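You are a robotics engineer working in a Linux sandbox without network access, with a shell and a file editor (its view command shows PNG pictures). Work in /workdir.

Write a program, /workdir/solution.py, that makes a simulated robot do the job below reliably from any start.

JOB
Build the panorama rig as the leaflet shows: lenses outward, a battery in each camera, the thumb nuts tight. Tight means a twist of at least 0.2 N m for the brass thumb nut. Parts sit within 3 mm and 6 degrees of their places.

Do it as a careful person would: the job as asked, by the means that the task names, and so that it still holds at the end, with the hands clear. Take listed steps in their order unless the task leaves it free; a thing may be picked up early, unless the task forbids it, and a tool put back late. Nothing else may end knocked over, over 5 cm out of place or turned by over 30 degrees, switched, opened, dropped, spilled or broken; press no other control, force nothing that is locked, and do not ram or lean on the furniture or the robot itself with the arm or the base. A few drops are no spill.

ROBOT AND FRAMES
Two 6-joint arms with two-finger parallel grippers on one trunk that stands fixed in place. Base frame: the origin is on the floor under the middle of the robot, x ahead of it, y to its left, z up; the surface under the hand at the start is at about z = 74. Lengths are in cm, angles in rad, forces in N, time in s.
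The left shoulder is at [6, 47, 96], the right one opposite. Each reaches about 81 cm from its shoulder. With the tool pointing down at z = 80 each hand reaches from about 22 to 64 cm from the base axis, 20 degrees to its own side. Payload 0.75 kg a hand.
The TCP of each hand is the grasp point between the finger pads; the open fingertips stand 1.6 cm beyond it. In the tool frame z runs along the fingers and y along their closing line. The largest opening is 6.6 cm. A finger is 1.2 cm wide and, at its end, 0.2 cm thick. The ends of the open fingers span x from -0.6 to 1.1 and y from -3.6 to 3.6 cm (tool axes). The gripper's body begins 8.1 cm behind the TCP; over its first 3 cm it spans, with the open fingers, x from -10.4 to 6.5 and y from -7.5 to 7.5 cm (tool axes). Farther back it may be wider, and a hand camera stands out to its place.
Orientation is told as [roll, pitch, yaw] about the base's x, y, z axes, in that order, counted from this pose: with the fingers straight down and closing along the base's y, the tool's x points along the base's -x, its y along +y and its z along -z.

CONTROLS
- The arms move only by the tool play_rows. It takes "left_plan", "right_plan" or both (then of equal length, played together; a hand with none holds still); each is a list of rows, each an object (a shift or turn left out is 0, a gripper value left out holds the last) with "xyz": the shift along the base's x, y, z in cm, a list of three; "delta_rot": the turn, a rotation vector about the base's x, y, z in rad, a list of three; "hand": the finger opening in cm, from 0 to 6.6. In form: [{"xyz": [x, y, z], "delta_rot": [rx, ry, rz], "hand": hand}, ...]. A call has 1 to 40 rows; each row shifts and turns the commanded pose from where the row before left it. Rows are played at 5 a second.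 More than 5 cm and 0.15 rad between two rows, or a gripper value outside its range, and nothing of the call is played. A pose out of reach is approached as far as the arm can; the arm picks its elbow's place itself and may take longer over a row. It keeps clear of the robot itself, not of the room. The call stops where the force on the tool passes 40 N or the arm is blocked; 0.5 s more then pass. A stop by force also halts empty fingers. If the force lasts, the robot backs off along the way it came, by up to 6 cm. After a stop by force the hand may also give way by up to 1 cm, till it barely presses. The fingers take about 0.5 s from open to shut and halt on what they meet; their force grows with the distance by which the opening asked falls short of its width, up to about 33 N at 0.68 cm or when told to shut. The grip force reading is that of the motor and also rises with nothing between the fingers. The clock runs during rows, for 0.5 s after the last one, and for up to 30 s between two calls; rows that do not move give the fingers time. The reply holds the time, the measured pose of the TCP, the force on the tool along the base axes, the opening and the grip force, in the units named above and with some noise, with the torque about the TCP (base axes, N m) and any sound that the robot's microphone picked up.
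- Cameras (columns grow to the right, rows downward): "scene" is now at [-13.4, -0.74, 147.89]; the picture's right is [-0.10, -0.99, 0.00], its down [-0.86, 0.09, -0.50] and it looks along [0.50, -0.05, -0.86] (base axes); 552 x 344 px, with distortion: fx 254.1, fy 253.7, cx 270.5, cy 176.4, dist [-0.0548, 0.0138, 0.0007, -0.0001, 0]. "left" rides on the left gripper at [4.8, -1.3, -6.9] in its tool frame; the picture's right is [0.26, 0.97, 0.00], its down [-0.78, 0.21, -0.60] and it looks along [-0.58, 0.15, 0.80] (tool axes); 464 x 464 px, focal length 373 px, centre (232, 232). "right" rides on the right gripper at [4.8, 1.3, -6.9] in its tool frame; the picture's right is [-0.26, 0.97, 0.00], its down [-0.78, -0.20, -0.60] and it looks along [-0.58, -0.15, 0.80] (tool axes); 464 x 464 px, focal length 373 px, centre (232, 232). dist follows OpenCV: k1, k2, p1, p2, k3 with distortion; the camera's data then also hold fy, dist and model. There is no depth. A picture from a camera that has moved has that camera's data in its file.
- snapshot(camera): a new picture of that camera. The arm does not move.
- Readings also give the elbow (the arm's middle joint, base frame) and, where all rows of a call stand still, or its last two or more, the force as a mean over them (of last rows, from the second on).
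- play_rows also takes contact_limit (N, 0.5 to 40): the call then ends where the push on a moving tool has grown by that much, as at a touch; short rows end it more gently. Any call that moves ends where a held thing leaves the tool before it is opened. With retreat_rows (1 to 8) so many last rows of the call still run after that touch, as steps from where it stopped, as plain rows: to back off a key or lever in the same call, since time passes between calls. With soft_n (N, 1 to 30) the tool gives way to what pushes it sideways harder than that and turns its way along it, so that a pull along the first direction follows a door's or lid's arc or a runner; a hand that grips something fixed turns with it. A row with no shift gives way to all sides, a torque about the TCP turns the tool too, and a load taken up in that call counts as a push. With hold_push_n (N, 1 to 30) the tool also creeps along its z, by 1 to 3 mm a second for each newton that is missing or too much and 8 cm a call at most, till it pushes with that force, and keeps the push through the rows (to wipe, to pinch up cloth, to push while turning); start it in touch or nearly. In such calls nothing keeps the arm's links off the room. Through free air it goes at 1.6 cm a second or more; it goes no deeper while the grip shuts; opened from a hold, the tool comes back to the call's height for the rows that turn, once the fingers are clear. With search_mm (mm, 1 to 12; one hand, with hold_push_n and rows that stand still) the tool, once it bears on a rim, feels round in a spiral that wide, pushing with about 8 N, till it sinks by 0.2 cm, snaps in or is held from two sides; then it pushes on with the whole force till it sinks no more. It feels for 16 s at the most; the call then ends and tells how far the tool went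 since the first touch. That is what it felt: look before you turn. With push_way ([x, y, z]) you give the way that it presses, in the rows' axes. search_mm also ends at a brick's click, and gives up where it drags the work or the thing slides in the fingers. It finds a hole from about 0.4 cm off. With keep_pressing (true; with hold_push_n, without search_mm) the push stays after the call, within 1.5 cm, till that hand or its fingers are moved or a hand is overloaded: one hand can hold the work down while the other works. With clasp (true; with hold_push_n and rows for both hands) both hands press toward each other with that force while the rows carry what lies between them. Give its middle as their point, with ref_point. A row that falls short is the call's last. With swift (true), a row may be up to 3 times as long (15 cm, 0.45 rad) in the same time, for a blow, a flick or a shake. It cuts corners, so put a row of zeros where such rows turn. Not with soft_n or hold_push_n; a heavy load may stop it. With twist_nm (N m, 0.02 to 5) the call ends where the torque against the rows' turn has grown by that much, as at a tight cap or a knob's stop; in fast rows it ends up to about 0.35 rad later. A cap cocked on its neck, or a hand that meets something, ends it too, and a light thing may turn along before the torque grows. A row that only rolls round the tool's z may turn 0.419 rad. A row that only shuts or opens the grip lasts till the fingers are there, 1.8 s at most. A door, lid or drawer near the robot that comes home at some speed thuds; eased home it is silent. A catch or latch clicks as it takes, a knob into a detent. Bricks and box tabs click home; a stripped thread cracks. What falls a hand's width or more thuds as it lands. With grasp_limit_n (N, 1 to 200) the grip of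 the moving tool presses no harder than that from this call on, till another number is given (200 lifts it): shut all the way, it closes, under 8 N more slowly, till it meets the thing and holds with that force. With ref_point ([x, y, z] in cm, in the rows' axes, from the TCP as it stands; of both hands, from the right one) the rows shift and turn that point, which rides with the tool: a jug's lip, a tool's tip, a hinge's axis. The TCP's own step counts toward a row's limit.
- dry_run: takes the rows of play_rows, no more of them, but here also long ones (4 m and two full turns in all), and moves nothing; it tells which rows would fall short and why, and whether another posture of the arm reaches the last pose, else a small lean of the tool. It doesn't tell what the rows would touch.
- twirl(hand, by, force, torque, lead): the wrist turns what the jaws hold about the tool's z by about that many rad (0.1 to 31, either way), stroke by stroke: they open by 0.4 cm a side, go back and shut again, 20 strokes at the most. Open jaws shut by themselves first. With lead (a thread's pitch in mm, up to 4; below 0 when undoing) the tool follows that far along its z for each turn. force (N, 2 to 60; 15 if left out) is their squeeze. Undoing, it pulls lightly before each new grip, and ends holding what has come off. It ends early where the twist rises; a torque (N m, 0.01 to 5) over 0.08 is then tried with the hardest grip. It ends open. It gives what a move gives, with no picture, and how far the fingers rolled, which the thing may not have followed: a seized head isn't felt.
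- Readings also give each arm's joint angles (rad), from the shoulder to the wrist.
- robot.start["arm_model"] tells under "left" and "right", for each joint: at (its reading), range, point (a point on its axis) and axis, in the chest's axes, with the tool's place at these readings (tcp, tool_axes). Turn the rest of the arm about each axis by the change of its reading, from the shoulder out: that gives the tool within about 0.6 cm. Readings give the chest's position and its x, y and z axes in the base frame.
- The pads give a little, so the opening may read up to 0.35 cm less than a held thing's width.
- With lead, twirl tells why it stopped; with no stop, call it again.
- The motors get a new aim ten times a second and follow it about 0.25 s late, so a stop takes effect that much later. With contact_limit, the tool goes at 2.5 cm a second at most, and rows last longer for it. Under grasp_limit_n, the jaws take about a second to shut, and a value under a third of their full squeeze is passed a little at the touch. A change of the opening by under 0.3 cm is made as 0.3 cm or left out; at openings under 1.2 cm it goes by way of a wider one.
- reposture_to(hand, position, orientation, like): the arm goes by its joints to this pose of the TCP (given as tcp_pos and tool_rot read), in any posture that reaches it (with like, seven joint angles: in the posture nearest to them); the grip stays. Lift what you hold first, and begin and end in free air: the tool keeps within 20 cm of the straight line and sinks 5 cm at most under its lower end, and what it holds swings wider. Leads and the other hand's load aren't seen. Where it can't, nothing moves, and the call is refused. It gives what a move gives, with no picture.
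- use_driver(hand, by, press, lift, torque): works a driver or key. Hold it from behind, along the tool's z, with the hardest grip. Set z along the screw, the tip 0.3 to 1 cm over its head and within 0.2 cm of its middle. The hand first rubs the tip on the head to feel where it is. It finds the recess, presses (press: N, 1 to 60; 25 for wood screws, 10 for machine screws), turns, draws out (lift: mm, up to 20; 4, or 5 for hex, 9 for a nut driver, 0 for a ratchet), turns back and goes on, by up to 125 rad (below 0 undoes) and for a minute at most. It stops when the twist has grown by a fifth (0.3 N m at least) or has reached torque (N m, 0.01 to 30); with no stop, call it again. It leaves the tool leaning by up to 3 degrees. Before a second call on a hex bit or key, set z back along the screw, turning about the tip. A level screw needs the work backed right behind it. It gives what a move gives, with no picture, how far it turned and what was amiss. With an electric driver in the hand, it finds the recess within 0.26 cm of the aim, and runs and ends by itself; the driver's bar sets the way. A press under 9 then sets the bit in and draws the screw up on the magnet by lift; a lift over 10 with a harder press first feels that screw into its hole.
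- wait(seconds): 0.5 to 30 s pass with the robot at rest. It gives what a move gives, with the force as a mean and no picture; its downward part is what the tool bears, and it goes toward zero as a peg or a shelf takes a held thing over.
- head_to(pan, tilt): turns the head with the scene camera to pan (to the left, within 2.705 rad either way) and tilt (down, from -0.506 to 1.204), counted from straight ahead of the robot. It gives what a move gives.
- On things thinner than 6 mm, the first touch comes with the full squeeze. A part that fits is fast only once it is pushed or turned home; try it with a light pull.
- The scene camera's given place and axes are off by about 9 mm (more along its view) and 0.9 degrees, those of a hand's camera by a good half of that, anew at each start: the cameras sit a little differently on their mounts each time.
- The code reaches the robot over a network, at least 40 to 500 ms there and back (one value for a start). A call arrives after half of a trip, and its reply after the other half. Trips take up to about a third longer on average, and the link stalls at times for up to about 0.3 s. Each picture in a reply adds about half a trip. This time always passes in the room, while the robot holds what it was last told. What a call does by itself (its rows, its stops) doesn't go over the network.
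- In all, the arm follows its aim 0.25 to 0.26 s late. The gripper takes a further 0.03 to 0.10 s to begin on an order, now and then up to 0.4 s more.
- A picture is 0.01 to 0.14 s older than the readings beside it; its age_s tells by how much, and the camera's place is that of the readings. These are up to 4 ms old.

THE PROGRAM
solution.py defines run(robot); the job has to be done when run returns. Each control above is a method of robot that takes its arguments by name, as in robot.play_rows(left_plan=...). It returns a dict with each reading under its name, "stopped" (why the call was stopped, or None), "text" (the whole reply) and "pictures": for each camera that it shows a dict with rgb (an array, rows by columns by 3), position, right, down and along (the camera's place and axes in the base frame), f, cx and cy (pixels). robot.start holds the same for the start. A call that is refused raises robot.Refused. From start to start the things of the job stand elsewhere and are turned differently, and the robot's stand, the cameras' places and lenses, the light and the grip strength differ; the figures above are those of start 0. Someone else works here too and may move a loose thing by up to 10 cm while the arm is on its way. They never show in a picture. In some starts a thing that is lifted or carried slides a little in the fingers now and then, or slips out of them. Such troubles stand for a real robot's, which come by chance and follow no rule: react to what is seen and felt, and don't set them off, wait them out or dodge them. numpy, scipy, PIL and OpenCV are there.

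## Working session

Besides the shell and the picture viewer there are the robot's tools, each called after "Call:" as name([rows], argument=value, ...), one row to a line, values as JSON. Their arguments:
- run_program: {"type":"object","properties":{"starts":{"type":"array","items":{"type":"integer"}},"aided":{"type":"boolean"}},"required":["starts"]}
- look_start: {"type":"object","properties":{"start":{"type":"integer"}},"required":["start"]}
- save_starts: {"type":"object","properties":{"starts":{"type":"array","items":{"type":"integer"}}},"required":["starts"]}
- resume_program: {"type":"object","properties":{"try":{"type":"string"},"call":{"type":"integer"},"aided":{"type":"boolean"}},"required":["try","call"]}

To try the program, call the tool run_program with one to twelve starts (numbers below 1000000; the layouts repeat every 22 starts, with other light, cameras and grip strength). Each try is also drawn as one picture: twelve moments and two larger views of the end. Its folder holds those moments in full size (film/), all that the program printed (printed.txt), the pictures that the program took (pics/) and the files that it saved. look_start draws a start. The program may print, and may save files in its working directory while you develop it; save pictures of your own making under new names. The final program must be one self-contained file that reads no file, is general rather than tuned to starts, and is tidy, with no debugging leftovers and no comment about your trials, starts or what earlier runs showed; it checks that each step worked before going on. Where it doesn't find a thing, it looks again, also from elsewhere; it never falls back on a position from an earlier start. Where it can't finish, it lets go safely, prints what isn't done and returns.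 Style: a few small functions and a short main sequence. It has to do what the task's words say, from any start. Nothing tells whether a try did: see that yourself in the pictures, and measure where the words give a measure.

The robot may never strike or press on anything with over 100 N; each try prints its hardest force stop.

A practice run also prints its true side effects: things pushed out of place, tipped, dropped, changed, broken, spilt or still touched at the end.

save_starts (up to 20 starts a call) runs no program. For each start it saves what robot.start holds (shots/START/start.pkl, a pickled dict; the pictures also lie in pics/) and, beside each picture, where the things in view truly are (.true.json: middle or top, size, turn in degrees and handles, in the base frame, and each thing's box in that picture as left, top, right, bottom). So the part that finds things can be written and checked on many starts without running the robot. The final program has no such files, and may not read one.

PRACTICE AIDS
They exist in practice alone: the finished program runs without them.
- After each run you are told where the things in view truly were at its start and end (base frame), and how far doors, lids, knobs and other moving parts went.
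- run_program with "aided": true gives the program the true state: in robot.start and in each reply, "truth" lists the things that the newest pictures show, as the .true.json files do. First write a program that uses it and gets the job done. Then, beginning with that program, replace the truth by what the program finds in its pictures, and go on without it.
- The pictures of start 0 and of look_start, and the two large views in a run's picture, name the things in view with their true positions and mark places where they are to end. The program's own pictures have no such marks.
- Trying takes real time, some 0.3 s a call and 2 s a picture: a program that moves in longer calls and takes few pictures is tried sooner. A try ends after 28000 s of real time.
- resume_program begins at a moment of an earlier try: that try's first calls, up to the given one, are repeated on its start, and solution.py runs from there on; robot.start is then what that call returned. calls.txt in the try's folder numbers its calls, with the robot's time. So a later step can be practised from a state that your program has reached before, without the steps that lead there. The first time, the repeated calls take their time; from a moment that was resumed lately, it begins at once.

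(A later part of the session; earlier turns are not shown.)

```bash
cd /workdir && ls -la . src dev runs && wc -l src/* && cat src/a_geom.py src/b_edges.py
```

```text
.:
total 100
drwxr-xr-x  9 agent agent  4096 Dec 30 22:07 .
drwxr-xr-x 22 root  root   4096 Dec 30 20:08 ..
drwxr-xr-x  2 agent agent  4096 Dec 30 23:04 dev
drwxr-xr-x  2 agent agent  4096 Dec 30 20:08 pics
drwxr-xr-x 33 agent agent  4096 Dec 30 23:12 runs
drwxr-xr-x 22 agent agent  4096 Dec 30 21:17 shots
-rw-r--r--  1 agent agent 62395 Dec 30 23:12 solution.py
drwxr-xr-x  2 agent agent  4096 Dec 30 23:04 src
drwxr-xr-x  3 agent agent  4096 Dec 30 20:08 start0
drwxr-xr-x  2 agent agent  4096 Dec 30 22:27 view

dev:
total 736
drwxr-xr-x 2 agent agent   4096 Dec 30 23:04 .
drwxr-xr-x 9 agent agent   4096 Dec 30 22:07 ..
-rw-r--r-- 1 agent agent    507 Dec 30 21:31 Gbase.pkl
-rw-r--r-- 1 agent agent   1088 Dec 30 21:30 b1.py
-rw-r--r-- 1 agent agent    634 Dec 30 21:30 b2.py
-rw-r--r-- 1 agent agent   1312 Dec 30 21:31 b3.py
-rw-r--r-- 1 agent agent   4323 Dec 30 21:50 base0.py
-rw-r--r-- 1 agent agent    310 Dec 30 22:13 build.py
-rw-r--r-- 1 agent agent    658 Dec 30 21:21 c1.py
-rw-r--r-- 1 agent agent   1768 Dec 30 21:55 cal0.py
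-rw-r--r-- 1 agent agent    632 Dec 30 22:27 cal_009_0.pkl
-rw-r--r-- 1 agent agent    632 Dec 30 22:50 cal_009_13.pkl
-rw-r--r-- 1 agent agent    632 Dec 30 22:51 cal_009_2.pkl
-rw-r--r-- 1 agent agent    632 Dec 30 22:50 cal_009_4.pkl
-rw-r--r-- 1 agent agent 570663 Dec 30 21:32 calib.pkl
-rw-r--r-- 1 agent agent   1492 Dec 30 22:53 fake.py
-rw-r--r-- 1 agent agent    938 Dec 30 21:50 g1.py
-rw-r--r-- 1 agent agent   5397 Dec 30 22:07 geo.py
-rw-r--r-- 1 agent agent   1107 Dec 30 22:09 geo2.py
-rw-r--r-- 1 agent agent   1528 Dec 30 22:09 geo3.py
-rw-r--r-- 1 agent agent   1628 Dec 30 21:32 k1.py
-rw-r--r-- 1 agent agent   1372 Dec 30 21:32 k2.py
-rw-r--r-- 1 agent agent    511 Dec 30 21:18 lay.py
-rw-r--r-- 1 agent agent    996 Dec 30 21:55 m1.py
-rw-r--r-- 1 agent agent    778 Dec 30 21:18 mont.py
-rw-r--r-- 1 agent agent   1013 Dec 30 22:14 t0.py
-rw-r--r-- 1 agent agent   2589 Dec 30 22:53 t1.py
-rw-r--r-- 1 agent agent   1914 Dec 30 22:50 t2.py
-rw-r--r-- 1 agent agent   1369 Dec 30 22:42 t3.py
-rw-r--r-- 1 agent agent   1358 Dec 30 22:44 t4.py
-rw-r--r-- 1 agent agent    872 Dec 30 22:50 t5.py
-rw-r--r-- 1 agent agent    666 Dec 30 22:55 t6.py
-rw-r--r-- 1 agent agent    751 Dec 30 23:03 t7.py
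-rw-r--r-- 1 agent agent   1669 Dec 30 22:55 tail0.py
-rw-r--r-- 1 agent agent   6011 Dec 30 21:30 vis0.py
-rw-r--r-- 1 agent agent   1474 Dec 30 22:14 x1.py
-rw-r--r-- 1 agent agent   1371 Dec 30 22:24 x2.py
-rw-r--r-- 1 agent agent   2305 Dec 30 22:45 x3.py
-rw-r--r-- 1 agent agent    889 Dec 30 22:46 x4.py
-rw-r--r-- 1 agent agent    172 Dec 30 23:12 x5.py
-rw-r--r-- 1 agent agent    153 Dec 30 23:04 x6.py
-rw-r--r-- 1 agent agent    625 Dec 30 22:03 z.py

runs:
total 132
drwxr-xr-x 33 agent agent 4096 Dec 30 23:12 .
drwxr-xr-x  9 agent agent 4096 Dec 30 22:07 ..
drwxr-xr-x  3 agent agent 4096 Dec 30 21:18 002_start1
drwxr-xr-x  4 agent agent 4096 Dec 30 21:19 003_start0
drwxr-xr-x  4 agent agent 4096 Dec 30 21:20 004_start0
drwxr-xr-x  4 agent agent 4096 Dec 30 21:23 005_start0
drwxr-xr-x  4 agent agent 4096 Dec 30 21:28 006_start0
drwxr-xr-x  4 agent agent 4096 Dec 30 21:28 006_start15
drwxr-xr-x  4 agent agent 4096 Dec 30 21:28 006_start18
drwxr-xr-x  4 agent agent 4096 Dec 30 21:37 007_start0
drwxr-xr-x  4 agent agent 4096 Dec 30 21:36 007_start15
drwxr-xr-x  4 agent agent 4096 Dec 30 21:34 007_start4
drwxr-xr-x  4 agent agent 4096 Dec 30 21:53 008_start0
drwxr-xr-x  4 agent agent 4096 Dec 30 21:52 008_start13
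drwxr-xr-x  4 agent agent 4096 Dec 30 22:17 009_start0
drwxr-xr-x  4 agent agent 4096 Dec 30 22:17 009_start13
drwxr-xr-x  4 agent agent 4096 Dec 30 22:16 009_start2
drwxr-xr-x  4 agent agent 4096 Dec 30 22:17 009_start4
drwxr-xr-x  4 agent agent 4096 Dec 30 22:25 010_start0
drwxr-xr-x  4 agent agent 4096 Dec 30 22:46 011_start0
drwxr-xr-x  4 agent agent 4096 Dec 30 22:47 012_start0
drwxr-xr-x  5 agent agent 4096 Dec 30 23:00 013_start0
drwxr-xr-x  5 agent agent 4096 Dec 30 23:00 013_start13
drwxr-xr-x  5 agent agent 4096 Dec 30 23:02 013_start6
drwxr-xr-x  5 agent agent 4096 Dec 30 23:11 014_start0
drwxr-xr-x  4 agent agent 4096 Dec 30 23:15 015_start1
drwxr-xr-x  4 agent agent 4096 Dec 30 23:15 015_start2
drwxr-xr-x  4 agent agent 4096 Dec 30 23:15 015_start3
drwxr-xr-x  4 agent agent 4096 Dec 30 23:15 015_start4
drwxr-xr-x  4 agent agent 4096 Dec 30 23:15 015_start5
drwxr-xr-x  4 agent agent 4096 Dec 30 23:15 015_start7
drwxr-xr-x  4 agent agent 4096 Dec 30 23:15 015_start8
drwxr-xr-x  4 agent agent 4096 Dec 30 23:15 015_start9

src:
total 84
drwxr-xr-x 2 agent agent  4096 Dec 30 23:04 .
drwxr-xr-x 9 agent agent  4096 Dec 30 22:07 ..
-rw-r--r-- 1 agent agent  3050 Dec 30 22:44 a_geom.py
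-rw-r--r-- 1 agent agent  2996 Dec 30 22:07 b_edges.py
-rw-r--r-- 1 agent agent  6135 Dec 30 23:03 c_shapes.py
-rw-r--r-- 1 agent agent 10098 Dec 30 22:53 d_arm.py
-rw-r--r-- 1 agent agent 10021 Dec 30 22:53 e_vision.py
-rw-r--r-- 1 agent agent  6048 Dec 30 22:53 f_world.py
-rw-r--r-- 1 agent agent  5786 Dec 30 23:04 g_plan.py
-rw-r--r-- 1 agent agent 11723 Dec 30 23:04 h_skills.py
-rw-r--r-- 1 agent agent  4697 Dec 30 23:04 i_job.py
  117 src/a_geom.py
   76 src/b_edges.py
  123 src/c_shapes.py
  201 src/d_arm.py
  185 src/e_vision.py
  111 src/f_world.py
  105 src/g_plan.py
  230 src/h_skills.py
   95 src/i_job.py
 1243 total
import itertools

import cv2
import numpy as np
from scipy.optimize import least_squares

X, Y, Z = np.eye(3)
PI = np.pi
TABLE, MAT_TOP = 74.0, 74.8
CELL, CORNER, CELLS = 0.25, np.array([18.0, -70.0]), (280, 520)  # the grid of all maps of the table
GRID = np.indices(CELLS, np.float32)
PLACES = CORNER + CELL * np.moveaxis(GRID, 0, -1)


# ---------------------------------------------------------------- geometry (cm, rad; poses are 4 x 4)

def unit(v):
    return v / np.maximum(np.linalg.norm(v, axis=-1, keepdims=True), 1e-9)


def norm(v):
    return float(np.linalg.norm(v))


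def cross(a, b):
    return a[..., [1, 2, 0]] * b[..., [2, 0, 1]] - a[..., [2, 0, 1]] * b[..., [1, 2, 0]]


def shift(p):
    T = np.eye(4)
    T[:3, 3] = p
    return T


def turn(w):
    T = np.eye(4)
    T[:3, :3] = cv2.Rodrigues(np.array(w, float))[0]
    return T


def step_pose(x):
    """The pose for a shift x[:3] and a rotation vector x[3:]."""
    T = turn(x[3:6])
    T[:3, 3] = x[:3]
    return T


def rotvec(T):
    w = np.array([T[2, 1] - T[1, 2], T[0, 2] - T[2, 0], T[1, 0] - T[0, 1]]) / 2
    sine, cosine = norm(w), (np.trace(T[:3, :3]) - 1) / 2
    if sine < 1e-6 and cosine < 0:
        return cv2.Rodrigues(T[:3, :3].copy())[0].ravel()
    return unit(w) * np.arctan2(sine, cosine) if sine > 1e-6 else w


def pose_step(T):
    return np.r_[T[:3, 3], rotvec(T)]


def inv(T):
    U = np.eye(4)
    U[:3, :3] = T[:3, :3].T
    U[:3, 3] = -T[:3, 3] @ T[:3, :3]
    return U


def apply(T, points):
    return np.asarray(points, float) @ T[:3, :3].T + T[:3, 3]


def level(x, y, z, yaw=0.0):
    return step_pose([x, y, z, 0, 0, yaw])


def yaw_of(T):
    return np.arctan2(T[1, 0], T[0, 0])


def rot_only(T):
    return shift(-T[:3, 3]) @ T


def slab(centre, half, yaw=0.0):
    """A box as a solid: six planes (n, d), with n.p + d < 0 inside."""
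    normals = np.r_[np.eye(3), -np.eye(3)]
    return moved(level(*centre, yaw), np.c_[normals, -np.tile(half, 2)])


def moved(T, solids):
    return solids @ inv(T)


def hidden(eye, points, solids):
    """Which points have one of the solids between them and the eye."""
    if len(solids) == 0 or len(points) == 0:
        return np.zeros(len(points), bool)
    planes = solids.transpose(1, 0, 2)
    a = (planes[..., :3] @ eye + planes[..., 3])[..., None]
    b = planes[..., :3] @ points.T + planes[..., 3:]
    t = a / np.where(np.abs(a - b) < 1e-9, 1e-9, a - b)
    enter = np.where(a > 0, np.where(b > 0, 2, t), 0).max(0)
    leave = np.where(b > 0, np.where(a > 0, -1, t), 1).min(0)
    return (enter < leave).any(0)


def distance(points, solids):
    """How far the nearest of the points is outside the solids (below 0: inside)."""
    if len(solids) == 0 or len(points) == 0:
        return 99.0
    return float((solids[..., :3] @ points.T + solids[..., 3:]).max(1).min())



def inside(pose, low, high):
    """The map of the cells that lie in a rectangle of the pose's frame."""
    local = (PLACES - pose[:2, 3]) @ pose[:2, :2]
    return ((local > low) & (local < high)).all(-1)

# ---------------------------------------------------------------- edge models
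# An edge sample is a row: point, tangent, two normals, rounding radius, and whether its sign is known.
# Seen along a ray, its dark side is m = tangent x ray; it shows where m has no part against either normal.

def samples(*columns):
    count = len(columns[0])
    return np.hstack([np.broadcast_to(c, (count, 3)) for c in columns[:4]]
                     + [np.full((count, 1), float(c)) for c in columns[4:]])


def along(a, b, gap):
    a, b = np.array(a, float), np.array(b, float)
    count = max(1, round(norm(b - a) / gap))
    return a + (np.arange(count)[:, None] + 0.5) / count * (b - a)


def outline(points, tangent, n1, n2, radius=0.0, signed=1):
    """Where two faces meet, seen against what lies behind."""
    return np.vstack([samples(points, s * tangent, n1, n2, radius, signed) for s in (1, -1)])


def mark(points, face, dark, signed=1):
    """A border drawn on a face, with the dark side towards `dark`."""
    return samples(points, cross(dark, face), dark, dark, 0, signed)


def box_edges(centre, half, radius=0.0, gap=0.5, signed=1):
    rows, core = [], np.array(half) - radius
    for k, s1, s2 in itertools.product(range(3), (1, -1), (1, -1)):
        t, n1, n2 = np.roll(np.eye(3), -k, 0) * [[1], [s1], [s2]]
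        middle = centre + (n1 + n2) * core
        rows.append(outline(along(middle - t * core, middle + t * core, gap), t, n1, n2, radius, signed))
    return np.vstack(rows)


def patch(centre, face, half, bright=1, gap=0.5):
    """A rectangle on a face; `half` is 0 along the face's normal."""
    rows, (u, v) = [], np.eye(3)[np.abs(face) < 0.5]
    for out, t in ((u, v), (-u, v), (v, u), (-v, u)):
        middle = centre + out * half
        rows.append(mark(along(middle - t * half, middle + t * half, gap), face, bright * out))
    return np.vstack(rows)


def spokes(count, axis=Z):
    angles = (np.arange(count)[:, None] + 0.5) * 2 * PI / count
    return np.cos(angles) * np.roll(axis, 1) + np.sin(angles) * np.roll(axis, 2)


def disc(centre, face, radius, count, bright=1):
    out = spokes(count, np.abs(face))
    return mark(centre + radius * out, face, bright * out)


def rod(a, b, radius, gap=0.6, signed=1):
    return outline(along(a, b, gap), unit(np.subtract(b, a)), 0, 0, radius, signed)


def drum(centre, radius, half, count, fillet=0.0, signed=1, bore=False):
    """The outline of an upright cylinder, or of a hole."""
    out, s = spokes(count), -1 if bore else 1
    return np.vstack([outline(centre + (radius - fillet) * out + up * (half - fillet), cross(Z, out), s * out, up,
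                              fillet, signed) for up in (Z, -Z)])


def placed(T, edges):
    edges = edges.copy()
    edges[:, :12] = (edges[:, :12].reshape(-1, 3) @ T[:3, :3].T).reshape(-1, 12)
    edges[:, :3] += T[:3, 3]
    return edges


def around(count, edges):
    return np.vstack([placed(turn(Z * 2 * PI * k / count), edges) for k in range(count)])
```

```bash
cd /workdir && cat src/c_shapes.py src/d_arm.py
```

```text
# ---------------------------------------------------------------- the things of the job

POCKET_RADIUS, POST_RADIUS = 5.955, 7.8
FLOOR_OF_BASE, WALL_TOP, POST_TOP = 0.875, 2.05, 10.3
POCKETS = [turn(Z * k * PI / 3) @ shift(X * POCKET_RADIUS) for k in range(6)]
POSTS = [turn(Z * (1 + 4 * k) * PI / 6) @ shift(X * POST_RADIUS) for k in range(3)]
UPRIGHT, FLAT, SIDEWAYS, INVERTED = np.eye(4), turn(Y * PI / 2), turn(X * PI / 2), turn(X * PI)
HALF_TURNS = [np.eye(4)] + [turn(axis * PI) for axis in (X, Y, Z)]


def skin(boxes, gap):
    """Points all over the faces of boxes, each given as centre, half sizes and perhaps a yaw."""
    parts = []
    for centre, half, *yaw in boxes:
        grid = np.array([*itertools.product(*(np.linspace(-h, h, int(np.ceil(2 * h / gap)) + 1) for h in half))])
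        parts.append(apply(level(*centre, *yaw), grid[(np.abs(grid) > np.array(half) - 1e-6).any(1)]))
    return np.vstack(parts)


class Shape:
    """A kind of thing: the colour mix in which it is bright, its edges, and the boxes that it fills."""

    def __init__(self, name, colour, edges, boxes, cores=(), gap=0.7):
        self.name, self.colour, self.edges = name, colour, np.vstack(edges)
        self.solids = np.array([slab(*box) for box in boxes])
        self.cores = np.array([slab(*box) for box in cores]).reshape(-1, 6, 4)
        self.corners, points = np.array([skin([box], 99) for box in boxes]), skin(boxes, gap)
        self.points = points[np.unique((points * 2 / gap).round(), axis=0, return_index=True)[1]]
        self.size = np.linalg.norm(points, axis=1).max()


def round_boxes(z, radius, half, count=4):
    a = PI / count / 2
    return [((0, 0, z), (radius * np.cos(a), radius * np.sin(a), half), 2 * a * k) for k in range(count)]


def ring_boxes(count, centre, half, start=0.0):
    yaws = start + np.arange(count) * 2 * PI / count
    return [(apply(turn(Z * yaw), centre), half, yaw) for yaw in yaws]


def base_shape():
    walls = [((4.495, 0), (0.128, 1.872)), ((7.417, 0), (0.13, 1.872)),
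             ((6.205, 2.512), (1.025, 0.13)), ((6.205, -2.512), (1.025, 0.13))]
    tops = np.vstack([patch(np.r_[c, WALL_TOP], Z, np.r_[h, 0], gap=0.6) for c, h in walls])
    edges = [around(6, tops), disc(Z * FLOOR_OF_BASE, Z, 9.1, 90)]
    edges += [placed(post, rod(Z * 1.2, Z * 9.8, 0.28, 0.8, signed=0)) for post in POSTS]
    posts = ring_boxes(3, (POST_RADIUS, 0, POST_TOP / 2), (0.27, 0.27, POST_TOP / 2), PI / 6)
    boxes = round_boxes(FLOOR_OF_BASE / 2, 9.1, FLOOR_OF_BASE / 2, 6) + posts
    for c, h in walls:
        boxes += ring_boxes(6, (*c, 1.45), (*h, WALL_TOP - 1.45))
    return Shape('base', GREY, edges, boxes)


def camera_shape():
    """x is the way the lens looks, z the way the slot opens."""
    body, block, lens = (1.25, 2.3, 3.3), (0.3, 1.32, 1.32), np.array([1.545, 0.4, 1.55])
    edges = [box_edges(0 * Z, body, 0.38), box_edges(lens, block, 0.235, 0.4),
             patch(Z * 3.3, Z, np.array([0.607, 1.66, 0]), gap=0.3),
             disc(lens + X * 0.355, X, 1.16, 14, -1), disc(lens + X * 0.355, X, 0.93, 14)]
    return Shape('camera', (0, -0.5, -0.5), edges, [(0 * Z, body), (lens, block)],
                 [(0 * Z, (1.12, 2.17, 3.17)), (lens - X * 0.15, (0.35, 1.22, 1.22))])


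def battery_shape():
    body = (0.55, 1.6, 1.7)
    labels = [patch(face * 0.55 - Z * 0.4, face, np.array([0, 1.33, 0.95]), -1, 0.4) for face in (X, -X)]
    return Shape('battery', (-1, 1.5, -0.5), [box_edges(0 * Z, body, 0.14, 0.25)] + labels, [(0 * Z, body)], gap=0.6)


def tube_shape():
    edges = [rod(Z * -3.6, Z * 3.6, 0.7, 0.3, signed=0), disc(Z * 3.72, Z, 0.39, 16, -1),
             disc(Z * 3.72, Z, 0.69, 16), drum(0 * Z, 0.7, 3.75, 16, signed=0)[32:]]
    return Shape('tube', GREY, edges, round_boxes(0, 0.7, 3.75), gap=0.5)


def plate_shape():
    top = Z * 0.48
    ring = np.vstack([disc(top, Z, 6.67, 66), disc(top, Z, 5.4, 54, -1)])
    ring = ring[np.cos(3 * np.arctan2(ring[:, 1], ring[:, 0])) < 0.87]
    eye = disc(top + X * POST_RADIUS, Z, 1.09, 14)
    arm = [eye[eye[:, 6] > -0.6], disc(top + X * POST_RADIUS, Z, 0.42, 8, -1)]
    arm += [mark(along(top + (1.7, 0.6 * s, 0), top + (5, 0.6 * s, 0), 0.5), Z, s * Y) for s in (1, -1)]
    boxes = (ring_boxes(12, (6.0, 0, 0.24), (0.6, 1.7, 0.24)) + ring_boxes(3, (3.5, 0, 0.24), (3.5, 0.6, 0.24))
             + ring_boxes(3, (POST_RADIUS, 0, 0.24), (1, 1, 0.24)) + round_boxes(1.43, 1.4, 1.43))
    return Shape('plate', (0, -1, 1), [ring, around(3, np.vstack(arm))], boxes, round_boxes(1.7, 1.3, 1.2, 2))


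def nut_shape():
    """The origin is the middle of the knurled head; the collar is below it."""
    edges = [drum(0 * Z, 1.3, 0.49, 28, 0.05), rod(Z * -0.4, Z * 0.4, 1.3, 0.2), drum(Z * -0.75, 0.93, 0.25, 20)[40:],
             disc(Z * 0.5, Z, 0.335, 14, -1), disc(-Z, -Z, 0.4, 14, -1)]
    return Shape('nut', (0, 1, -1), edges, round_boxes(0, 1.3, 0.5) + round_boxes(-0.75, 0.93, 0.25),
                 round_boxes(0, 1.24, 0.43), gap=0.5)


def holder_shape(name, half, height, slots=0):
    edges = [patch(Z * height, Z, np.r_[half, 0], gap=0.6)]
    edges += [patch(Z * height + Y * 3 * (k - (slots - 1) / 2), Z, np.array([1.74, 0.68, 0]), -1) for k in range(slots)]
    return Shape(name, GREY, edges, [(Z * height / 2, (*half, height / 2))])


GREY, MAT_HALF = (1 / 3,) * 3, np.array([16.5, 40])
BASE, CAMERA, BATTERY = base_shape(), camera_shape(), battery_shape()
TUBE, PLATE, NUT = tube_shape(), plate_shape(), nut_shape()
TRAY, STAND = holder_shape('tray', (2.5, 9.3), 1.6, 6), holder_shape('stand', (1.8, 7.5), 1.0)
MAT = Shape('mat', (1, 0, -1), [patch(0 * Z, Z, np.r_[MAT_HALF, 0], gap=1.5)], [(-Z * 0.4, (*MAT_HALF, 0.4))], gap=40)
LEAFLET = Shape('leaflet', (1, 0, -1), [mark(along(Y * -21, Y * 21, 0.5), Z, -X)],
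                [((2 * k + 0.8, 0, 1.65 * (k + 1)), (1.1, 21.5, 1.65 * (k + 1))) for k in range(9)], gap=40)


class Thing:
    def __init__(self, shape, pose):
        self.shape, self.pose, self.fitted = shape, pose, False

    @property
    def at(self):
        return self.pose[:3, 3]

    def points(self):
        return apply(self.pose, self.shape.points)


# ---------------------------------------------------------------- the arms

UPPER_ARM, FOREARM, HAND, BEND = 30.594, 30.0, 19.98, 0.1974
DOWN = turn(Y * PI)
SHOULDERS = {'left': np.array([6, 47.0, 96]), 'right': np.array([6, -47.0, 96])}
MOUNTS = {'left': step_pose([4.78, -1.27, -6.95, -0.5443, -0.4183, 1.263]),
          'right': step_pose([4.78, 1.27, -6.95, -0.448, -0.583, 1.7595])}
ERROR_SPREAD = np.array([0.4] * 3 + [0.008] * 3 + [0.02, 0.015, 0.015, 0.04, 0.04, 0.04] + [0.3] * 3 + [0.006] * 3)
FRICTION = np.array([0.003, 0.012, 0.008, 0.0025, 0.003, 0.005])
WIDE = 6.6


def forward(q):
    """The tool's pose, from the shoulder, for waist, shoulder, elbow, forearm roll, wrist pitch and spin."""
    return (turn(Z * q[0]) @ turn(Y * (q[1] + BEND)) @ shift(Z * UPPER_ARM) @ turn(Y * (q[2] - BEND))
            @ shift(Z * FOREARM) @ turn(Z * q[3]) @ turn(Y * q[4]) @ turn(Z * q[5]) @ shift(Z * HAND))


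def backward(T):
    """The joints for tool poses (one or many) counted from the shoulder."""
    x, y, z = np.moveaxis(T[..., :3, 3] - HAND * T[..., :3, 2], -1, 0)
    waist = np.arctan2(y, x)
    elbow = np.arccos(np.clip((x * x + y * y + z * z - UPPER_ARM ** 2 - FOREARM ** 2) / (2 * UPPER_ARM * FOREARM), -1, 1))
    rise = np.arctan2(np.hypot(x, y), z) - np.arctan2(FOREARM * np.sin(elbow), UPPER_ARM + FOREARM * np.cos(elbow))
    c, s, cp, sp = np.cos(waist), np.sin(waist), np.cos(rise + elbow), np.sin(rise + elbow)
    forearm = np.stack([c * cp, s * cp, -sp, -s, c, 0 * c, c * sp, s * sp, cp], -1).reshape(*np.shape(c), 3, 3)
    M = forearm @ T[..., :3, :3]
    return np.stack([waist, rise - BEND, elbow + BEND, np.arctan2(M[..., 1, 2], M[..., 0, 2]),
                     np.arccos(np.clip(M[..., 2, 2], -1, 1)), np.arctan2(M[..., 2, 1], -M[..., 2, 0])], -1)


def within_limits(q, slack=0.0):
    low, high = [-1.9, -1.5, 0.58, -2.2, 0.22, -2.92], [1.9, 1.12, 2.6, 2.2, 2.08, 2.92]
    return ((q > np.add(low, slack)) & (q < np.subtract(high, slack))).all(-1)


def sag(q):
    """How far the joints' aims must lie from their readings to bear the arm's weight."""
    return np.array([0, -0.0004 * norm(forward(q)[:2, 3]), -0.0105, 0, 0, 0])


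def fingers(opening):
    """The two tapering fingers as solids in the tool's frame."""
    one = np.array([[0, 0, 1, -1.55], [0, 0, -1, -7.3], [0, -1, 0, opening / 2], [0, 1, 0.46, -0.913 - opening / 2],
                    [-1, 0, 0.35, -0.643], [1, 0, 0.314, -1.337]])
    one /= np.linalg.norm(one[:, :3], axis=1, keepdims=True)
    return np.array([one, one * [1, -1, 1, 1]])


def hand_points(opening):
    """Points all over the hand, in the tool's frame."""
    return np.vstack([HAND_BODY, FINGER + Y * opening / 2, FINGER * [1, -1, 1] - Y * opening / 2])


HAND_BODY = np.vstack([skin([((0, 0, -9.15), (2.7, 7.9, 2.2)), ((-6.7, 0, -10.3), (4, 2.8, 2.5)),
                             ((5.1, 0, -8.5), (1.8, 2.3, 2))], 1.1), skin([((0, 0, -17), (3.5, 4, 6))], 2.5)])
FINGER = np.array([(x, y, 1.55 - back) for back in np.r_[0:3:0.4, 3:9:0.8]
                   for x in np.linspace(-0.1 - 0.35 * min(back, 6), 0.85 + 0.314 * min(back, 6), 3 + int(back > 1) * 2)
                   for y in np.linspace(0, 0.2 + 0.46 * back, 2 + int(back > 2))])


class Arm:
    """One arm. Its true pose is the read one with 18 errors: of its foot, its joints and its camera's mount."""

    def __init__(self, robot, side):
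        self.robot, self.side, self.shoulder = robot, side, SHOULDERS[side]
        self.load, self.hold = None, None
        self.correct(np.zeros(18))
        self.read(robot.start)
        self.lose_aim()

    def correct(self, errors):
        self.errors, self.root = errors, shift(self.shoulder) @ step_pose(errors[:6])
        self.mount = step_pose(errors[12:]) @ MOUNTS[self.side]

    def read(self, reply):
        roll, pitch, yaw = reply[self.side + '_tool_rot']
        place = np.array(reply[self.side + '_tcp_pos']) - self.shoulder
        self.q = backward(shift(place) @ turn(Z * yaw) @ turn(Y * pitch) @ turn(X * roll) @ DOWN)
        self.opening, self.reply = reply[self.side + '_opening'], reply
        if self.load:
            self.load.pose = self.tool @ self.hold

    def lose_aim(self):
        """After a call that moved the aim by itself, it is known only roughly."""
        self.aim, self.leads, self.adrift = self.q + sag(self.q), np.array([-FRICTION, FRICTION]), True

    def fix_aim(self):
        """Sets the aim outright, in free air."""
        self.lose_aim()
        T = shift(self.shoulder) @ forward(self.aim) @ DOWN
        angles = np.arctan2(T[2, 1], T[2, 2]), -np.arcsin(T[2, 0]), yaw_of(T)
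        try:
            self.read(self.robot.reposture_to(hand=self.side, position=T[:3, 3].tolist(), orientation=list(angles),
                                              like=list(self.reply[self.side + '_joint angles'])))
            self.adrift = False
        except self.robot.Refused:
            pass

    def tool_at(self, q):
        return self.root @ forward(q + self.errors[6:12])

    def joints_for(self, T):
        return backward(inv(self.root) @ T) - self.errors[6:12]

    def reaches(self, T, slack=0.0):
        return within_limits(self.joints_for(T), slack)

    @property
    def tool(self):
        return self.tool_at(self.q)

    def play(self, aims, opening=None, rest=1, **options):
        """Takes the joints' aims through the given ones, one a row."""
        poses = [forward(q) for q in [self.aim, *aims]]
        rows = [{'xyz': (b - a)[:3, 3].tolist(), 'delta_rot': rotvec(b @ inv(a)).tolist()}
                for a, b in zip(poses, poses[1:])] + [{} for _ in range(rest)]
        if opening is not None:
            rows[0]['hand'] = float(np.clip(opening, 0, WIDE))
        for k in range(0, len(rows), 40):
            self.read(self.robot.play_rows(**{self.side + '_plan': rows[k:k + 40]}, **options))
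            if self.reply['stopped']:
                self.lose_aim()
                return False
        self.aim = np.array([self.aim, *aims][-1])
        return True

    def follow(self, path, pace=3.0, learn=True, **options):
        """Moves through joint readings. Each joint is aimed beyond its goal by what its friction and sag take."""
        q, lead, ways, aims = self.q, self.aim - self.q - sag(self.q), np.zeros(6), [self.aim]
        for goal in path:
            going = np.abs(goal - q) > 3e-4
            ways = np.where(going, np.sign(goal - q), ways)
            lead = np.where(going, self.leads[(ways > 0) * 1, range(6)], lead)
            q = np.where(going, goal, q)
            aim = q + lead + sag(q)
            gap = pose_step(inv(forward(aims[-1])) @ forward(aim))
            count = max(1, np.abs(aim - aims[-1])[1:].sum() / 0.4, norm(gap[:3]) / pace, norm(gap[3:]) / 0.11)
            aims += list(np.linspace(aims[-1], aim, int(np.ceil(count)) + 1)[1:])
        start, last = self.q, aims[-1] - aims[-2]
        easing = [aims[-1] - part * last for part in (0.45, 0.15)] if np.abs(last).max() > 0.03 else []
        if not self.play(aims[1:-1] + easing + aims[-1:], **options):
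            return False
        if learn:
            self.learn_leads(ways, self.q - start)
        return True

    def learn_leads(self, ways, travel):
        far, leads = np.abs(travel).max() > 0.06, self.aim - self.q - sag(self.q)
        for joint in np.flatnonzero(ways):
            way, k = ways[joint], int(ways[joint] > 0)
            surprise = leads[joint] - self.leads[k, joint]
            if not far and way * travel[joint] < 3e-4:
                surprise += way * 7e-4
            self.leads[k, joint] += surprise
            self.leads[1 - k, joint] += surprise * far

    def line(self, goal, pace=2.0, start=None, **options):
        start = self.tool if start is None else start
        gap = pose_step(inv(start) @ goal)
        count = int(np.ceil(max(norm(gap[:3]) / pace, norm(gap[3:]) / 0.09, 1)))
        path = [self.joints_for(start @ step_pose(gap * k / count)) for k in range(1, count + 1)]
        return self.follow(path, **options)

    def raised(self, T, height):
        """The joints for a pose straight above T, drawn in as far as the arm's length asks."""
        wrist = apply(T, -Z * HAND) + Z * height - self.root[:3, 3]
        return self.joints_for(shift(Z * height - unit(wrist) * max(norm(wrist) - 59.5, 0)) @ T)

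    def settle(self, goal, point=0 * Z, within=0.1, tries=7):
        """Brings a point that rides on the tool to where it is with the tool at `goal`."""
        for attempt in range(tries + 1):
            error = apply(goal, point) - apply(self.tool, point)
            aligned = norm(rotvec(inv(self.tool) @ goal)) < 0.006 + 0.08 * within
            if (aligned and norm(error * [1, 1, 0.5]) < within) or attempt == tries:
                return norm(error * [1, 1, 0.5]) < 2 * within
            q = self.joints_for(goal)
            if aligned:
                effect = [apply(self.tool_at(self.q + 1e-4 * d), point) - apply(self.tool, point) for d in np.eye(6)[:3]]
                q = self.q + np.r_[np.linalg.solve(np.transpose(effect), error * 1e-4), 0, 0, 0]
            if not self.follow([q]):
                return False

    def jaws(self, opening, **options):
        return self.play([], opening, rest=2, **options)

    def snap(self):
        return View(self, self.robot.snapshot(camera=self.side)['pictures'][self.side])

    def viewpoint(self, target, span, spin, lean=0.0, sway=0.0, lowest=91.0):
        """A tool pose from which the camera sees `target` between the fingers; it leans out as far as it must."""
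        sight = unit(self.mount[:3, 2] - 0.14 * self.mount[:3, 1])
        heading = shift(target) @ turn(Z * np.arctan2(*(target - self.shoulder)[1::-1]))
        for more in np.arange(0, 1.0, 0.08):
            T = heading @ turn(-Y * (lean + more)) @ turn(X * sway) @ turn(Z * spin) @ DOWN @ shift(-self.mount[:3, 3])
            T = T @ shift(-sight * max(span, (T[2, 3] - lowest) / min(T[2, :3] @ sight, -0.01)))
            if self.reaches(T, 0.05):
                return T
        return None
```

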